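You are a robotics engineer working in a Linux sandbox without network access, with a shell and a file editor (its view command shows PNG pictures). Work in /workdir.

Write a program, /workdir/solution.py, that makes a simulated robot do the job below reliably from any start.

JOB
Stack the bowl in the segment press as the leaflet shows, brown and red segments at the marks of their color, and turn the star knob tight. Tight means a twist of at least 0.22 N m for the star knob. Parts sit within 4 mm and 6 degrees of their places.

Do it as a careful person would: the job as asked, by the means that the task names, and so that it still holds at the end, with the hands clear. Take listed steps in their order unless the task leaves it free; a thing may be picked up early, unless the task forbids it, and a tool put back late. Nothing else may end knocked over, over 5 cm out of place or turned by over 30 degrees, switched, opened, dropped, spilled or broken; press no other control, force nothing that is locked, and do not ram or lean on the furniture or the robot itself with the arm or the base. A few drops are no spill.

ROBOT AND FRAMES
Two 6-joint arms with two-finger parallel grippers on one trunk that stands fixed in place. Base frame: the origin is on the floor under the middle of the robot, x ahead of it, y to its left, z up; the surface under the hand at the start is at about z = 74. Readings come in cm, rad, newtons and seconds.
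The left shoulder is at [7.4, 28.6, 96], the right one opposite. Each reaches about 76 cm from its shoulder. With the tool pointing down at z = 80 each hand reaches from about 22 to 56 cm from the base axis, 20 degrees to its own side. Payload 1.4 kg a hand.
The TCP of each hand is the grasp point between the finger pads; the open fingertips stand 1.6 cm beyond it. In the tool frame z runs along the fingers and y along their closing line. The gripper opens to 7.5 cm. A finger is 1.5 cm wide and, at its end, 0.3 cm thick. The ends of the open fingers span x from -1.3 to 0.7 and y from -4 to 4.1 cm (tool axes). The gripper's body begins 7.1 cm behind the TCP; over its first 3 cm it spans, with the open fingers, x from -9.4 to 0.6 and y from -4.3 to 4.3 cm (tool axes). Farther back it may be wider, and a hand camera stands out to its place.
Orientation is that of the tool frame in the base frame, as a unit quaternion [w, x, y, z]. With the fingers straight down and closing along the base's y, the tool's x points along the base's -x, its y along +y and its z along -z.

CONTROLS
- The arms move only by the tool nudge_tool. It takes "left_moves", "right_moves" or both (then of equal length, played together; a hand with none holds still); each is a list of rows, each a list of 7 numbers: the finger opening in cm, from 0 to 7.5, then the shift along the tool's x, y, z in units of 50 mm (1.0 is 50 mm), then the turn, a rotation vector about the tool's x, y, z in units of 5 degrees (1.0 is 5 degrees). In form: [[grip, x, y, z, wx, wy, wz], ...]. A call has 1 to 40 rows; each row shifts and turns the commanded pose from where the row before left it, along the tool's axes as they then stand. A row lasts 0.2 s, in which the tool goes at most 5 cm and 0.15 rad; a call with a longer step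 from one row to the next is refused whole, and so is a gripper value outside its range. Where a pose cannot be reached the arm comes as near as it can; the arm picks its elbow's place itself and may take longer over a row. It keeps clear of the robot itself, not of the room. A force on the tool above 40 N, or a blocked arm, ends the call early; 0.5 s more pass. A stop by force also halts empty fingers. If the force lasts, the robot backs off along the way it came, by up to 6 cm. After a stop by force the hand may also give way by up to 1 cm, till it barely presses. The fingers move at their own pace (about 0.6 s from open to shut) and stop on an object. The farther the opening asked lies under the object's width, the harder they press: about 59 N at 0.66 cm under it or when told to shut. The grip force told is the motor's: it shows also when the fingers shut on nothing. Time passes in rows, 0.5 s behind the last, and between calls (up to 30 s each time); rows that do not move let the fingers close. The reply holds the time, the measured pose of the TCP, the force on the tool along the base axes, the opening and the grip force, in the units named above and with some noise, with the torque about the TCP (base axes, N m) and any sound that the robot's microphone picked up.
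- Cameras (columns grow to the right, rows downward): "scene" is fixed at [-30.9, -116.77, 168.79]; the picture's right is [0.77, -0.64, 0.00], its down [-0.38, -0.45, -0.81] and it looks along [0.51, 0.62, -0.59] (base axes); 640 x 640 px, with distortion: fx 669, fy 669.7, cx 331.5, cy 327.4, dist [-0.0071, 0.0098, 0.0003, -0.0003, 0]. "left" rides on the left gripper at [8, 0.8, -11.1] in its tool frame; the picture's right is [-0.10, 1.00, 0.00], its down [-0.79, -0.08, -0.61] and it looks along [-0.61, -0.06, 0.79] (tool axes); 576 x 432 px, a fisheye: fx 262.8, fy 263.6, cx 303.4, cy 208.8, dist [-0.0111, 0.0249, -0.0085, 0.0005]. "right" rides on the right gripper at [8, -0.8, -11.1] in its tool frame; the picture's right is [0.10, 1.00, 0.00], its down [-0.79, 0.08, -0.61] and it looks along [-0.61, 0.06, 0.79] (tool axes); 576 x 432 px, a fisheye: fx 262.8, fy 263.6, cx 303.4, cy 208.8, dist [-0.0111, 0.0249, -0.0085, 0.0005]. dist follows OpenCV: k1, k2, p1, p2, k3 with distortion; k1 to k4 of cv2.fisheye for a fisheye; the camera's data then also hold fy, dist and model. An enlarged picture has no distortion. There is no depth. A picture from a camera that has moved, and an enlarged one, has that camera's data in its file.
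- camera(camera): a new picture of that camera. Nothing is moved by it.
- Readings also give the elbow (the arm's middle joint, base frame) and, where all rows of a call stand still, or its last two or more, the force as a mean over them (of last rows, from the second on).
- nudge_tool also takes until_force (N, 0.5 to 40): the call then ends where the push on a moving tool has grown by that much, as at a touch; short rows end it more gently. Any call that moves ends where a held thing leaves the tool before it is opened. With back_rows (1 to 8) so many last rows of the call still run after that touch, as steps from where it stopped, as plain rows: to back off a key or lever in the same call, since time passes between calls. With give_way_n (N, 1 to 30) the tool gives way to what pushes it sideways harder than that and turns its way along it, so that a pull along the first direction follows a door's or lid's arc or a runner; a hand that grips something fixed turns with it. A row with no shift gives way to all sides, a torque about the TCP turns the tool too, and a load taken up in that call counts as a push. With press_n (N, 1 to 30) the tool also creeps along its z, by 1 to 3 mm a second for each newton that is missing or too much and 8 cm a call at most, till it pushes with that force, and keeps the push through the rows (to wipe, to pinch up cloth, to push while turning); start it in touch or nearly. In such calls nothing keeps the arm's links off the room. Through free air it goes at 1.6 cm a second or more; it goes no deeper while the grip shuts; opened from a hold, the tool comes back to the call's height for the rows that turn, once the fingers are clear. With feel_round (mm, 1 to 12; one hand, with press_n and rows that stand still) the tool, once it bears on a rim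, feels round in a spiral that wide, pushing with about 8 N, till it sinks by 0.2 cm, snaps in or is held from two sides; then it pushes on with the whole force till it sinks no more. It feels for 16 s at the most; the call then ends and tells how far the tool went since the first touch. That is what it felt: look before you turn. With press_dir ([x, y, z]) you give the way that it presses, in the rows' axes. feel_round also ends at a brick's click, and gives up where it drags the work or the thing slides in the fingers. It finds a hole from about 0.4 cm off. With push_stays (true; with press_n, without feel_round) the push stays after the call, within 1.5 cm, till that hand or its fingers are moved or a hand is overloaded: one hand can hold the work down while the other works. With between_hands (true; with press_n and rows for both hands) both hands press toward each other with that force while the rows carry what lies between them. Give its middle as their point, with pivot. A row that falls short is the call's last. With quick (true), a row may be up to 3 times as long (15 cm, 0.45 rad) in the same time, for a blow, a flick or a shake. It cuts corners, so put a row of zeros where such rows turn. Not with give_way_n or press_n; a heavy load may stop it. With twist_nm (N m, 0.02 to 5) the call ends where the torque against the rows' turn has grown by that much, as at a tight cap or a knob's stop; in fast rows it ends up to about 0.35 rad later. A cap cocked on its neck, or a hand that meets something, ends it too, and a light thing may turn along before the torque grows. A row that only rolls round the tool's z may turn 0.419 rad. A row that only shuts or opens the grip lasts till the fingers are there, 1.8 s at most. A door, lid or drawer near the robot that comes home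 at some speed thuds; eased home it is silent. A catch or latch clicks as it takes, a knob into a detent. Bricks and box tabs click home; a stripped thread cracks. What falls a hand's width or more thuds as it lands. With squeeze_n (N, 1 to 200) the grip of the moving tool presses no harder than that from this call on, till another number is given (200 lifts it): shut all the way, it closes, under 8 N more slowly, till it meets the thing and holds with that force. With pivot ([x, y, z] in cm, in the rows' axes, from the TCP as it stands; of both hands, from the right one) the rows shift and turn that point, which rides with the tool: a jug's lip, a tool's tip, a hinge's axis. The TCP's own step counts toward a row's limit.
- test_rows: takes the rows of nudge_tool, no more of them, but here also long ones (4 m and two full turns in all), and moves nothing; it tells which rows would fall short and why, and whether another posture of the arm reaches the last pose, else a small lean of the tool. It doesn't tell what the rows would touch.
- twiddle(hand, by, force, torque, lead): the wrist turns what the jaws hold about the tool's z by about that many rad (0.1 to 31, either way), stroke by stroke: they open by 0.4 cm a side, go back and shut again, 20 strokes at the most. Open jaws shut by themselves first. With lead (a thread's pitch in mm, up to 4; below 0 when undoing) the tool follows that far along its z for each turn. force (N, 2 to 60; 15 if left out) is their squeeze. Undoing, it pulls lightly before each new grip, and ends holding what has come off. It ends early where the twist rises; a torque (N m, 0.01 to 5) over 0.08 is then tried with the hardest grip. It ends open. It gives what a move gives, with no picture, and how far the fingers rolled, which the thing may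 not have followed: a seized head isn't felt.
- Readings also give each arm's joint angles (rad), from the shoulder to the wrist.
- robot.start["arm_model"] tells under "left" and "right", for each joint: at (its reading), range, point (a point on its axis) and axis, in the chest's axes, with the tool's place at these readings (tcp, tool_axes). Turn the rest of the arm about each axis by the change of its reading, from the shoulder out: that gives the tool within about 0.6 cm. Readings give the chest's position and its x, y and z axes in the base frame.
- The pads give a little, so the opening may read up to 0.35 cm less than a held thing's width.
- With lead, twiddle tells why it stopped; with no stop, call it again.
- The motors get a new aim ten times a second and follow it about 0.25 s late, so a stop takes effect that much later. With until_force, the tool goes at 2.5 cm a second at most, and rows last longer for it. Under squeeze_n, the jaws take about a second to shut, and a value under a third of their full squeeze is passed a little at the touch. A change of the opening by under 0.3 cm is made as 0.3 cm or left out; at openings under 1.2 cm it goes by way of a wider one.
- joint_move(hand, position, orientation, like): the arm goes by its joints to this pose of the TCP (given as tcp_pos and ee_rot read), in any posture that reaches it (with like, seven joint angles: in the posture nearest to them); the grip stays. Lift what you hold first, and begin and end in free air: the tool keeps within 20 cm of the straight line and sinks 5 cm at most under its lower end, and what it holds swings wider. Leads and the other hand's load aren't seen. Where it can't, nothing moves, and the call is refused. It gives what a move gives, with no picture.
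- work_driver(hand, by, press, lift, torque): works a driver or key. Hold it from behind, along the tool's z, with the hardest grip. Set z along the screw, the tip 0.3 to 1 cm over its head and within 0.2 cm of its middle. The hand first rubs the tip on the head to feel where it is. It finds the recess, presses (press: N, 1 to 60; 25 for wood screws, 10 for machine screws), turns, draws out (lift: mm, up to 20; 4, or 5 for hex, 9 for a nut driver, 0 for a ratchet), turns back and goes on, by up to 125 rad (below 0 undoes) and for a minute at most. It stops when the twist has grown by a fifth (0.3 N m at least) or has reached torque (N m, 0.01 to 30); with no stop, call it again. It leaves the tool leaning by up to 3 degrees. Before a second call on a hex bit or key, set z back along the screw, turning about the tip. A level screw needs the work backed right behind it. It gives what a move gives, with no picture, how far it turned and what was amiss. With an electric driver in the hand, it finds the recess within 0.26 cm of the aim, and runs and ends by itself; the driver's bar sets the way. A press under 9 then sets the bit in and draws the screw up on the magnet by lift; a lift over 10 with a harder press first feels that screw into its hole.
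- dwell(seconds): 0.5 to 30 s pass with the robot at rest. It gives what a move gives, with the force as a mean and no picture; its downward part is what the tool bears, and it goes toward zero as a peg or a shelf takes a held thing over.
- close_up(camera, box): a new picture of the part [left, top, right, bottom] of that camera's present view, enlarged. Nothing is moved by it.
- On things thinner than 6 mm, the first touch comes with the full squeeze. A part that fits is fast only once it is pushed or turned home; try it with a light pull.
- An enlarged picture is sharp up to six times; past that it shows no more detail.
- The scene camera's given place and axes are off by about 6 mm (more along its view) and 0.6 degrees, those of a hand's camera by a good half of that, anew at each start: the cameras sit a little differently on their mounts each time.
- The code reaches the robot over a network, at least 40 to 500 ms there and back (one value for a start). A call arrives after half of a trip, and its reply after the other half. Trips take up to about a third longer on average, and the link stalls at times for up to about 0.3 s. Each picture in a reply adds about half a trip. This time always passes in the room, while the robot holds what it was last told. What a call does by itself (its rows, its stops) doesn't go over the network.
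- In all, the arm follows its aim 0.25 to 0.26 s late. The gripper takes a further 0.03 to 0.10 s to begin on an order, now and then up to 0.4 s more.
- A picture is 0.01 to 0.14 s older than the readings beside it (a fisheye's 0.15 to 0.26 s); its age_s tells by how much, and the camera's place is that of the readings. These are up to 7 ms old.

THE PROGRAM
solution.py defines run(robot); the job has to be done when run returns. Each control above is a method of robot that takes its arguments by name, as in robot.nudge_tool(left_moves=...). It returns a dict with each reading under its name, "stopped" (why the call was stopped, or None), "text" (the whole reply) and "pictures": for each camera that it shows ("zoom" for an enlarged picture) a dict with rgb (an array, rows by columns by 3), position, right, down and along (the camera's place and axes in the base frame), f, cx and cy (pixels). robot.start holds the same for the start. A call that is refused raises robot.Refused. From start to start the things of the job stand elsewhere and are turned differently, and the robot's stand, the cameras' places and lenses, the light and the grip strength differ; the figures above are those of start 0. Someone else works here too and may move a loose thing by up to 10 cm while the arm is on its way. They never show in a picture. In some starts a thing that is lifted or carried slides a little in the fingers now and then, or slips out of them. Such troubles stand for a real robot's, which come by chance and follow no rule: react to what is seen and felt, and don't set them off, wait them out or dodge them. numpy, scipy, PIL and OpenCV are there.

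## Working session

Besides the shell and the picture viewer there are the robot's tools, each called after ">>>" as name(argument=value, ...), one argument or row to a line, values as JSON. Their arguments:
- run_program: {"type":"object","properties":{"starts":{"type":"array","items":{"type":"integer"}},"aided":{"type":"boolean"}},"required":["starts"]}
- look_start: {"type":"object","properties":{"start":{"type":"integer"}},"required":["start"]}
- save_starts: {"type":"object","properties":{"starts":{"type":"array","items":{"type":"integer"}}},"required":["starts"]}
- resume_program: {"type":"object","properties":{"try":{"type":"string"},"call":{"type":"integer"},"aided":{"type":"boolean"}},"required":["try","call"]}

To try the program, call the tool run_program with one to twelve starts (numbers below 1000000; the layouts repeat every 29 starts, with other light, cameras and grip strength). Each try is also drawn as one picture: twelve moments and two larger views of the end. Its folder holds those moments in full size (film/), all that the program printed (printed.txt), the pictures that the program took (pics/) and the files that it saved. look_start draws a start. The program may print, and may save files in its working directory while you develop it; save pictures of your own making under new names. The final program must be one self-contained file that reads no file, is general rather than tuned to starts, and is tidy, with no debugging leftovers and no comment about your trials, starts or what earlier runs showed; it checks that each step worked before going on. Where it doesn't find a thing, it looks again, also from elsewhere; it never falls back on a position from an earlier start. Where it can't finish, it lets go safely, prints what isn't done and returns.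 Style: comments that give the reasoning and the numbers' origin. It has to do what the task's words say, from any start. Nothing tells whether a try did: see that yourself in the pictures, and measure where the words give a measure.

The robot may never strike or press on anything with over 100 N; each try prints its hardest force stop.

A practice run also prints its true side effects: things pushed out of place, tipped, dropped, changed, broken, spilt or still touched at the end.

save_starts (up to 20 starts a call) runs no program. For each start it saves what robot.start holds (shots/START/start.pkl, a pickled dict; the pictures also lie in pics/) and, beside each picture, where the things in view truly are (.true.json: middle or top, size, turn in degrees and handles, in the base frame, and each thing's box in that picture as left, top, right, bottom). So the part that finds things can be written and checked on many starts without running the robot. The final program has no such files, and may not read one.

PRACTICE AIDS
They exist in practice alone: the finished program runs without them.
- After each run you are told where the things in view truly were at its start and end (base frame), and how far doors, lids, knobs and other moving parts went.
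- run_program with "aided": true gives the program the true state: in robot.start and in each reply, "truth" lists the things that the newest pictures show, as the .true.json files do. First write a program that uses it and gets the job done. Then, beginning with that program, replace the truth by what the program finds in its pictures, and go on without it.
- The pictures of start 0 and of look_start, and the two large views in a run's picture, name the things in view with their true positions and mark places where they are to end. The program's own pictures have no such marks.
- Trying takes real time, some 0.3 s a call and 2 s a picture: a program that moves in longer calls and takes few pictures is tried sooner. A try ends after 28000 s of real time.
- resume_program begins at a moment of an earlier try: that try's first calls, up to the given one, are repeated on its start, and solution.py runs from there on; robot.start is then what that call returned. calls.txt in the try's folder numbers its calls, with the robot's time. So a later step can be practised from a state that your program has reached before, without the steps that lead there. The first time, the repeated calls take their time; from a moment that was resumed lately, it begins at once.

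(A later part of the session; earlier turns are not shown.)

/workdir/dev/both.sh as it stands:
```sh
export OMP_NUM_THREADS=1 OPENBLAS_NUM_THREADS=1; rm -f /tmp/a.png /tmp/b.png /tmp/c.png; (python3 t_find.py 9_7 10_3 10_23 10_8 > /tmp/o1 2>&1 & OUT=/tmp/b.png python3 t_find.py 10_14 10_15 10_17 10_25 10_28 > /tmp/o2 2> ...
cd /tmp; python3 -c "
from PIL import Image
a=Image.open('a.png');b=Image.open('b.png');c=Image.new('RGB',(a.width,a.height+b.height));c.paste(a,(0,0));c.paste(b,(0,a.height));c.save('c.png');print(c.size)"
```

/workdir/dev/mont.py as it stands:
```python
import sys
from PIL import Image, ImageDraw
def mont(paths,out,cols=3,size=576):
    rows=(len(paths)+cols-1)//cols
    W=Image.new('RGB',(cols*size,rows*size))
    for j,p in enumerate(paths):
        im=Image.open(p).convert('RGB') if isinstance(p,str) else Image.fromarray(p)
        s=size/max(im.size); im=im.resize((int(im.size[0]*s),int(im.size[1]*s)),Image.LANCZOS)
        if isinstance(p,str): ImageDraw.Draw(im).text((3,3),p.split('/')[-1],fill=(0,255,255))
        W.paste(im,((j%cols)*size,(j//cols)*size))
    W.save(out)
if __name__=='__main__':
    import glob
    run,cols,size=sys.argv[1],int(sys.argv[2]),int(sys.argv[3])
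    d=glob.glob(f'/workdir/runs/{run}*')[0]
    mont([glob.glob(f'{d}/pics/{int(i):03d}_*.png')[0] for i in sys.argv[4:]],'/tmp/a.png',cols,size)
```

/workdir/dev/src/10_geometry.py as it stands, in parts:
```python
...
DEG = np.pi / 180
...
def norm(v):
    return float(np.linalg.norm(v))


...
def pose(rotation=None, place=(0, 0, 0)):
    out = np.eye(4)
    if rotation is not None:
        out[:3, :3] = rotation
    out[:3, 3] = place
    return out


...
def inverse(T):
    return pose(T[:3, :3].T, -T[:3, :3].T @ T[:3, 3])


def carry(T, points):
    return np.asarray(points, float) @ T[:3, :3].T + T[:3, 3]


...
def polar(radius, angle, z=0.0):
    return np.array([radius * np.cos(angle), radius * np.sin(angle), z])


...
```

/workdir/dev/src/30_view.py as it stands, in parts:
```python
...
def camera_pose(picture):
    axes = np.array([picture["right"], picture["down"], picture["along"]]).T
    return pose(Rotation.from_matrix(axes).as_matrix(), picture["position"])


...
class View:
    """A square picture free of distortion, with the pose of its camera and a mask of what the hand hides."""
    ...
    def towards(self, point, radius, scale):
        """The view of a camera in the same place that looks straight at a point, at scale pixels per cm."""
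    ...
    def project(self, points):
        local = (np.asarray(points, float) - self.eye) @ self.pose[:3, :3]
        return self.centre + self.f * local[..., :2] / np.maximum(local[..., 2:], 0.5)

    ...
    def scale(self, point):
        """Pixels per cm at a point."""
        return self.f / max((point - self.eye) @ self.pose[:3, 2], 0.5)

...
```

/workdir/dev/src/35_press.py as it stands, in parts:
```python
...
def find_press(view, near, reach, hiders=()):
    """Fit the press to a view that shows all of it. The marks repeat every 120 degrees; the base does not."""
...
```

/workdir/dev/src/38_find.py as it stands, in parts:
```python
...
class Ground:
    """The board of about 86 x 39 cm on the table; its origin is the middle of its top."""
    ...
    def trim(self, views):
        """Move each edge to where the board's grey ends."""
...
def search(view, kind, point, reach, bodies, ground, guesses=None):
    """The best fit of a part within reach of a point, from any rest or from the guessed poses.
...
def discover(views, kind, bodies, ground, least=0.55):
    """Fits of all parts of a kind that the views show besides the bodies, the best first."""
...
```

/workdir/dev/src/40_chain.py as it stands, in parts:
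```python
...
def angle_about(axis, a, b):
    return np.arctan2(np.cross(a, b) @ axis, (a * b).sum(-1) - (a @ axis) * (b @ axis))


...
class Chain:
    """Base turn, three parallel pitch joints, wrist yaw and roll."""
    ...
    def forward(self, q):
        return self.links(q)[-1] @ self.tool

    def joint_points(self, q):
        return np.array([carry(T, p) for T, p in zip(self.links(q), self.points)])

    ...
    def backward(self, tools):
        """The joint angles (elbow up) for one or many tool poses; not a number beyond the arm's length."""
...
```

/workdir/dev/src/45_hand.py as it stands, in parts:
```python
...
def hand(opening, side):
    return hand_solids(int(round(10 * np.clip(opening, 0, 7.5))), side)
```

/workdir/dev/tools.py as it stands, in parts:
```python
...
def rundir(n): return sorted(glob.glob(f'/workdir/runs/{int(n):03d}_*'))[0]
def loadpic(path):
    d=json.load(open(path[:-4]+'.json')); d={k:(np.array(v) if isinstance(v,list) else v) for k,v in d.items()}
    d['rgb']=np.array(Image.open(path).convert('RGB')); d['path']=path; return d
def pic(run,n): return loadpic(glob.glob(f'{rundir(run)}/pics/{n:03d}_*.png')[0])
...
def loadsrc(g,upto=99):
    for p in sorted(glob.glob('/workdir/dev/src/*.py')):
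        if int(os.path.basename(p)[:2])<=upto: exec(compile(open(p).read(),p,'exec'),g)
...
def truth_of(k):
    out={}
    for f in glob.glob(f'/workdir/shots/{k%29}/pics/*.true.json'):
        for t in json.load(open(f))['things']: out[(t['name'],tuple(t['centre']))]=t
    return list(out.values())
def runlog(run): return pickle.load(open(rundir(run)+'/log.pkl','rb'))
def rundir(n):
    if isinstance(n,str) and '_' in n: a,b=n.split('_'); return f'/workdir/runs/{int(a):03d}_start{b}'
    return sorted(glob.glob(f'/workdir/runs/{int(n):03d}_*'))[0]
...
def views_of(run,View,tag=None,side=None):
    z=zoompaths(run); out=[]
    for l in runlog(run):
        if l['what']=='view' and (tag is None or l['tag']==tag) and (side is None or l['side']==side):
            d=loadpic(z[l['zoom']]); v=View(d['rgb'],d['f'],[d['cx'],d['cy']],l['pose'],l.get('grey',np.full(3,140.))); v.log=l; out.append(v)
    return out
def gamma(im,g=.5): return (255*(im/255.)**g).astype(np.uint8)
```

```bash
cd /workdir
cd dev; python3 - <<'E'
from tools import *
ims=[]
for n in range(54,68):
    f=glob.glob(f'{rundir(8)}/pics/{n:03d}_*.png')
    if f:
        d=loadpic(f[0]); im=gamma(d['rgb'],.6).copy(); cv2.putText(im,os.path.basename(f[0]),(5,30),0,1,(255,255,0),2); ims.append(im); print(n,d['position'],d['f'])
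mont(ims,'/tmp/a.png',5,320)
E
tail -25 ../runs/008_start0/calls.txt | cut -c1-200; ls ../runs/008_start0
```

```text
54 [ -30.9  -116.77  168.79] 2953.2
57 [ -30.9  -116.77  168.79] 2953.2
59 [ -30.9  -116.77  168.79] 2992.8
62 [ -30.9  -116.77  168.79] 2968.6
64 [ -30.9  -116.77  168.79] 2968.6
67 [ -30.9  -116.77  168.79] 2916.3
44 79.5 s close_up
45 82.9 s nudge_tool
46 83.0 s close_up
47 85.0 s nudge_tool
48 85.1 s close_up
49 87.1 s nudge_tool
50 87.2 s close_up
51 90.4 s nudge_tool
52 90.5 s close_up
53 93.5 s nudge_tool
54 93.6 s close_up
55 95.4 s nudge_tool
56 95.5 s close_up
57 97.3 s nudge_tool
58 97.4 s close_up
59 99.2 s nudge_tool
60 99.3 s close_up
61 101.1 s nudge_tool
62 101.2 s close_up
63 103.0 s nudge_tool
64 103.1 s close_up
65 104.0 s joint_move
66 105.0 s nudge_tool
67 106.0 s nudge_tool
68 107.0 s nudge_tool
calls.txt
film
film.png
log.pkl
pics
printed.txt
solution.py
```

View /tmp/a.png

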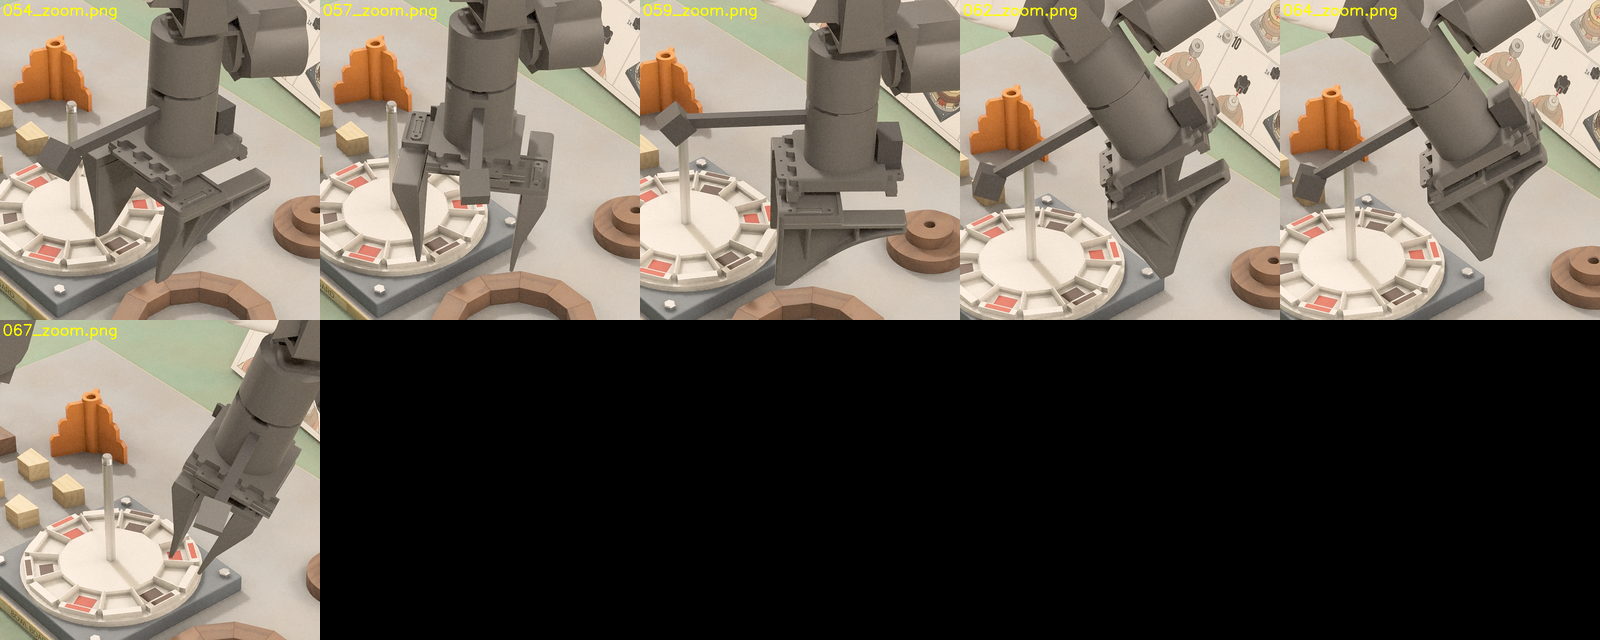

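```bash
cd /workdir; tail -32 runs/008_start0/solution.py; ls runs/008_start0/pics | tail -32 | tr '\n' ' '; python3 -c "
import pickle
L=pickle.load(open('runs/008_start0/log.pkl','rb')); print(type(L),len(L)); print(L[-5].keys() if isinstance(L[-5],dict) else L[-5])"
```

```text
    r=L.go([28,38,98],down(0))
    C=np.array([38.7,-20,78])
    r=R.go([27,-20,95],down(0)); r=R.go([27,-20,90],down(0),still=2)
    q0,_=K.ik(R.p,R.R,K.at); 
    d=np.array([7,22,15,16,15,16])*1e-3; sg=np.array([1,1,-1,1,1,1])
    def jg(qs,tag,qt):
        r,q=jgo(R,K,qs,tag); qf=LOG[-1]['qf']; pt,Rt=K.fk(qt)
        print(tag,((qf-qt)*1000).round(),(np.array(r['right_tcp_pos'])-pt).round(2),r['t']); return qf
    for name,amps in (('A',[a*(-1)**i for i,a in enumerate(np.linspace(2.2,0,12))]),('B',np.repeat([2,-1.6,1.3,-1.1,0.9,-0.6,0],2)),('C',[a*(-1)**i for i,a in enumerate(np.linspace(1.5,0.5,7))]+[0])):
      for trial in range(4):
        qt=q0+np.random.uniform(-.015,.015,6)
        q=jg([qt+d*sg*a for a in amps],'dither'+name,qt)
    for trial in range(16):
        dq=np.random.uniform(-1,1,6)*(0.02 if trial<8 else 0.006)
        qt=q+dq; print((dq*1000).round(),end='')
        q=jg([qt+d*np.sign(dq)]*2,'inv',qt)
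    for trial in range(8):
        qt=q0+np.random.uniform(-.01,.01,6)
        q=jg([qt-d*sg*1.0,qt-d*sg*2.0,qt-d*sg*2.0,qt,qt+d*sg*.5,qt+d*sg*.8,qt+d*sg,qt+d*sg],'oneway',qt)
    # gripper from outside
    r=R.go([30,-20,96],down(0)); 
    r=R.go([30,-42,92],down(0),still=1); sshot(robot,R.p+[2,0,7],13)
    r=R.go([30,-42,92],down(45),still=1); sshot(robot,R.p+[2,0,7],13)
    r=R.go([33,-42,92],down(-40),still=1); sshot(robot,R.p+[2,0,7],13)
    r=R.go([36,-42,96],down(-40,-35),still=1); sshot(robot,R.p+[-2,2,6],13)
    r=R.go([36,-42,96],down(-40,-35),still=4,g=2.4); sshot(robot,R.p+[-2,2,6],13)
    r=R.go([30,-42,96],down(45,0,-30),still=1); sshot(robot,R.p+[0,2,6],13)
    for g in (7.5,5,3.5,2.4,1.3,0):
        r=R.go([30,-45,94],down(0),still=4,g=g); print(r['right_opening']); robot.close_up(camera='right',box=[170,140,440,330])
    r=robot.joint_move(hand='right',position=[32,-42,92],orientation=R2quat(down(10))); print(r['text'])
    R.p=np.array([32,-42,92.]); R.R=down(10)
    r=R.go(R.p,R.R,still=1); r=R.go(R.p+[0,0,3],R.R,still=1);  r=R.go(R.p+[0,0,-3],R.R,still=1)
000_left.json 000_left.png 000_right.json 000_right.png 000_scene.json 000_scene.png 054_zoom.json 054_zoom.png 057_zoom.json 057_zoom.png 059_zoom.json 059_zoom.png 062_zoom.json 062_zoom.png 064_zoom.json 064_zoom.png 067_zoom.json 067_zoom.png 069_zoom.json 069_zoom.png 072_zoom.json 072_zoom.png 074_zoom.json 074_zoom.png 076_zoom.json 076_zoom.png 079_zoom.json 079_zoom.png 081_zoom.json 081_zoom.png <class 'list'> 55
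dict_keys(['stopped', 'text', 't', 'left_tcp_pos', 'left_ee_rot', 'left_force', 'left_mean force', 'left_torque', 'left_opening', 'left_gripper_force', 'left_joint angles', 'left_elbow', 'right_tcp_pos', 'right_ee_rot', 'right_force', 'right_mean force', 'right_torque', 'right_opening', 'right_gripper_force', 'right_joint angles', 'right_elbow', "right joints allow a turn about the tool's z of", 'chest position', 'chest axes', 'tag', 'side', 'cp', 'cR', 'n', 'pics', 'wall'])
```

```bash
cd /workdir/dev; cat > t_hand.py <<'E'
from tools import *
loadsrc(globals())
L=runlog(8); Z_=[l for l in L if l.get('pics')]
start=pickle.load(open('/workdir/shots/0/start.pkl','rb')); ch=Chain(start,'right')
def rp(l):
    w,x,y,z=l['right_ee_rot']; return pose(Rotation.from_quat([x,y,z,w]).as_matrix(),l['right_tcp_pos'])
want=[[30,-42,92],[30,-42,92],[33,-42,92],[36,-42,96],[36,-42,96],[30,-42,96]]
idx=[i for i,l in enumerate(L) if 'right_tcp_pos' in l and abs(l['right_tcp_pos'][1]+42)<1.5 and not l.get('pics')][:6]
off=np.array([-4,20,-25,42,7,-28])*1e-3
tips={54:(160,281),57:(193,270),59:(140,284),62:(208,277),64:(212,260),67:(207,252)}
ims=[]
for n,i in zip((54,57,59,62,64,67),idx):
    l=L[i]; d=pic(8,n); q=ch.backward(rp(l))+off; T=ch.forward(q); v=View(d['rgb'],d['f'],[d['cx'],d['cy']],camera_pose(d),None)
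    o=l['right_opening']; t=[v.project(carry(T,[0.1,s*(o/2+.15),1.6])) for s in(-1,1)]; t=min(t,key=lambda p:norm(p-2*np.array(tips[n]))); sh=2*np.array(tips[n])-t
    im=gamma(d['rgb'],.5).copy()
    for c in hand(o,'right').corners:
        u=v.project(carry(T,c))+sh; cv2.polylines(im,[cv2.convexHull((u*4).astype(np.int32))],True,(0,255,255),1,cv2.LINE_AA,shift=2)
    for p in ch.joint_points(q)[3:]: cv2.circle(im,tuple((v.project(p)+sh).astype(int).tolist()),4,(255,0,0),-1)
    ims.append(im); print(n,o,sh,v.scale(T[:3,3]))
print(carry(inverse(ch.tool),ch.points))
mont(ims,'/tmp/a.png',3,600)
E
python3 t_hand.py
```

```text
54 7.5 [8.15  5.199] 24.105197452982416
57 7.5 [13.854 14.169] 24.091490669970728
59 7.5 [9.478 0.924] 24.07987737947925
62 7.5 [11.127 16.966] 24.000945588847813
64 2.42 [20.408 17.604] 23.995582114769224
67 2.42 [29.344  6.507] 24.10813260878294
[[ 23.887 -14.913   9.973]
 [ 22.106 -13.924   5.901]
 [ 17.823 -11.237 -20.012]
 [ -4.343   0.119 -24.033]
 [ -7.926   1.791 -16.629]
 [ -4.406   0.004 -13.103]]
```

View /tmp/a.png

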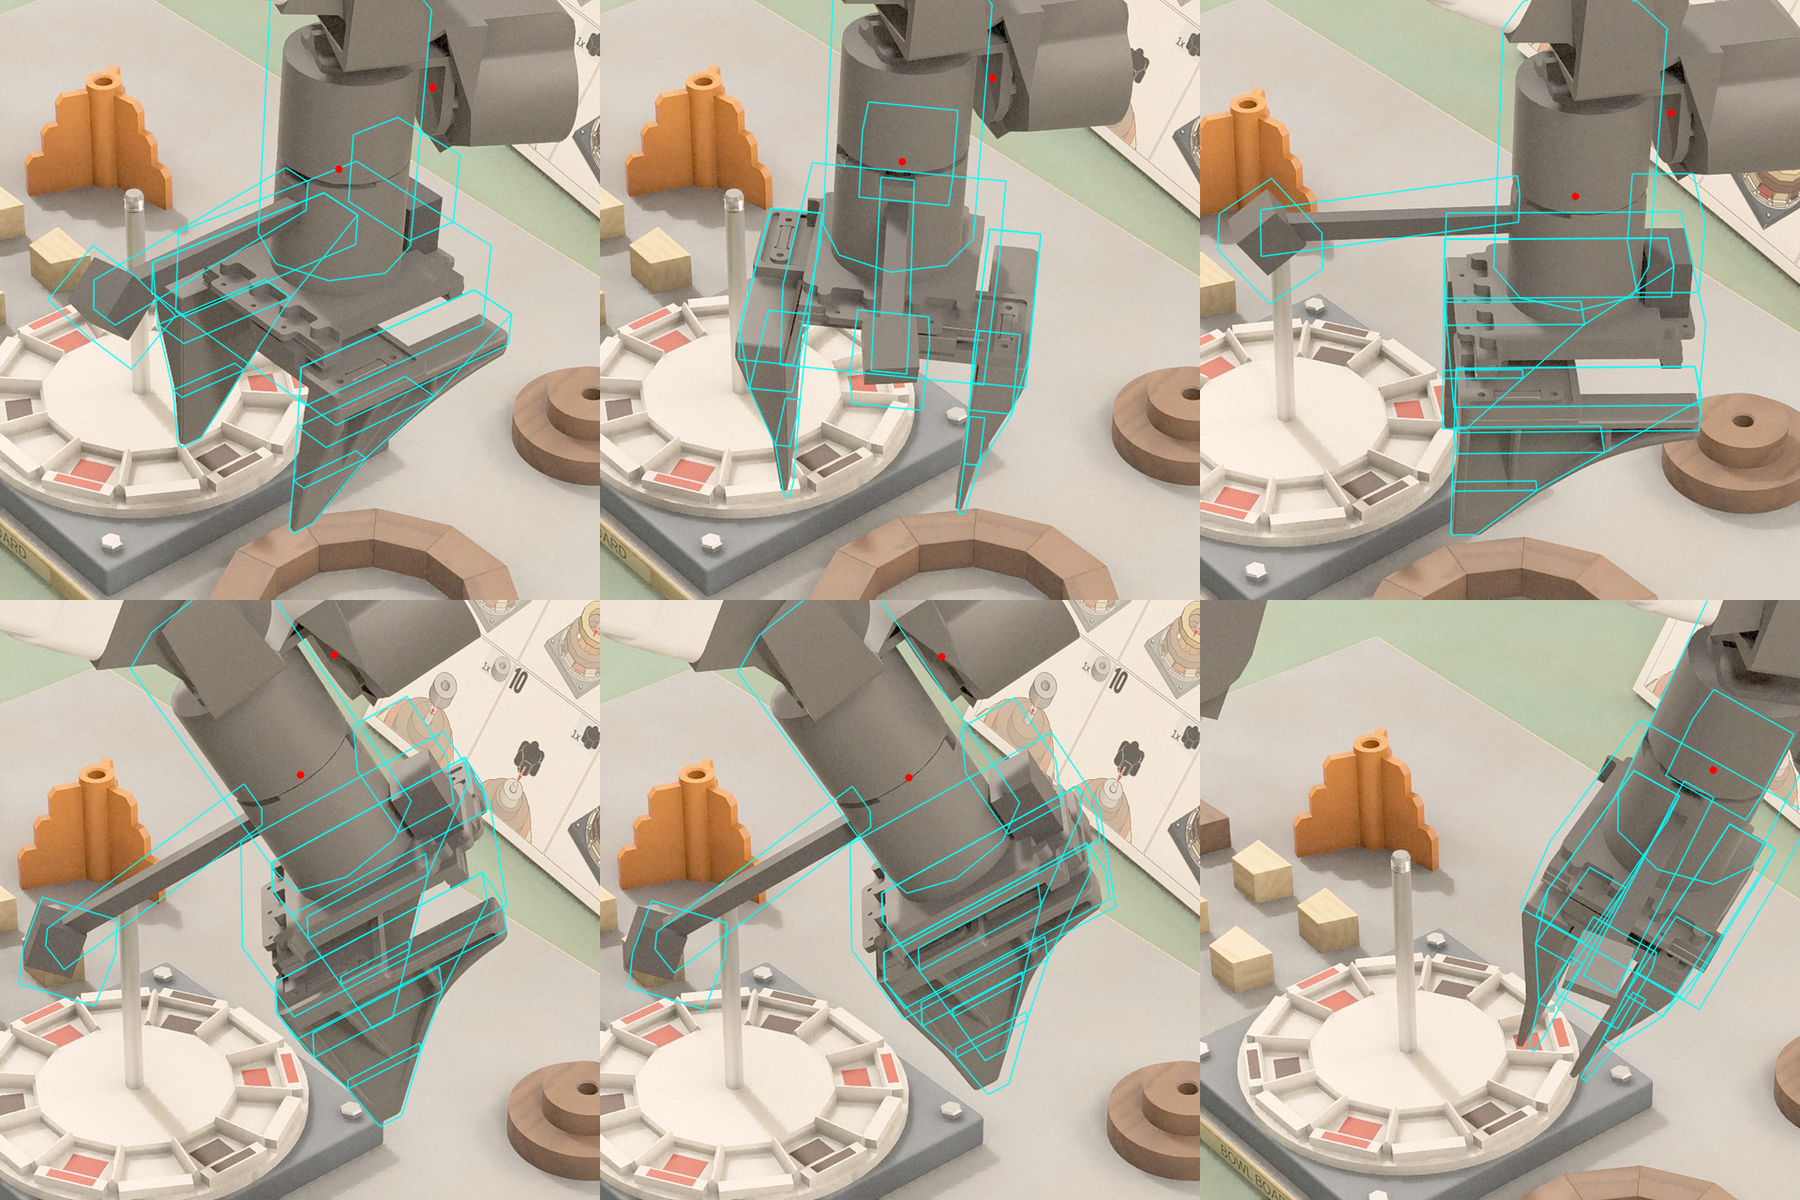

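```bash
cd /workdir/dev; python3 - <<'E'
from partfit import *
start=pickle.load(open('/workdir/shots/0/start.pkl','rb')); ch=Chain(start,'right')
print(ch.low,ch.high,ch.at); p=ch.points; print('bend',angle_about(ch.axes[1],p[2]-p[1],p[3]-p[2])); print(ch.points,ch.axes,ch.wrist)
# closest calibration views of the press
best=[]
for r in DATA:
    for v in views_of(r,View,'calib'):
        tp=[t for t in truth_of(int(r.split('_')[1])) if 'press' in t['name']][0]
        best.append((v.scale(np.r_[tp['centre'][:2],78]),r,v,tp))
best.sort(key=lambda b:-b[0]); ims=[]
for s,r,v,tp in best[:3]:
    f=find_press(v,tp['centre'],8); T=f.pose; print(s,r,f.match,carry(inverse(T),v.eye))
    for pt,rad in(([0,0,15.2],1.6),(polar(7,15*DEG,3),2.6),(polar(7,195*DEG,3),2.6)):
        w=v.towards(carry(T,pt),rad,200/rad); im=gamma(w.rgb,1.3).copy()
        if pt[2]>10:
            for z in(14.8,15.3,15.8):
                for a in np.arange(0,360,15)*DEG: cv2.circle(im,tuple(w.project(carry(T,polar(.487,a,z))).astype(int).tolist()),1,(0,255,255),-1)
        else:
            a=np.arctan2(pt[1],pt[0])
            for z,c in((2.6,(255,0,0)),(3.5,(0,255,255))):
                for rr in np.arange(5.5,9.01,.5): cv2.circle(im,tuple(w.project(carry(T,polar(rr,a,z))).astype(int).tolist()),2,c,-1)
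        ims.append(im)
mont(ims,'/tmp/a.png',3,400)
E
```

```text
[-2.583 -1.536  0.035 -1.536  0.035 -2.059] [3.019 2.059 3.054 1.536 3.107 2.059] [0.483 0.183 1.459 1.491 1.553 0.471]
bend 1.2187831174261987
[[  6.022 -29.998  91.92 ]
 [  7.792 -29.067  96.01 ]
 [ 12.051 -26.835 121.97 ]
 [ 34.076 -15.286 126.21 ]
 [ 37.635 -13.425 118.84 ]
 [ 34.136 -15.186 115.28 ]] [[ 0.     0.     1.   ]
 [-0.464  0.886  0.   ]
 [-0.464  0.886  0.   ]
 [-0.464  0.886  0.   ]
 [-0.886 -0.464 -0.009]
 [-0.     0.02  -1.   ]] [ 34.138 -15.255 118.806]
25.309096674817194 10_25 0.8133584260940552 [-4.989 -0.638 37.888]
24.966161823159645 10_3 0.7254922389984131 [33.288  5.093 35.301]
24.888319473282042 10_15 0.810535192489624 [ 1.601 12.938 34.735]
```

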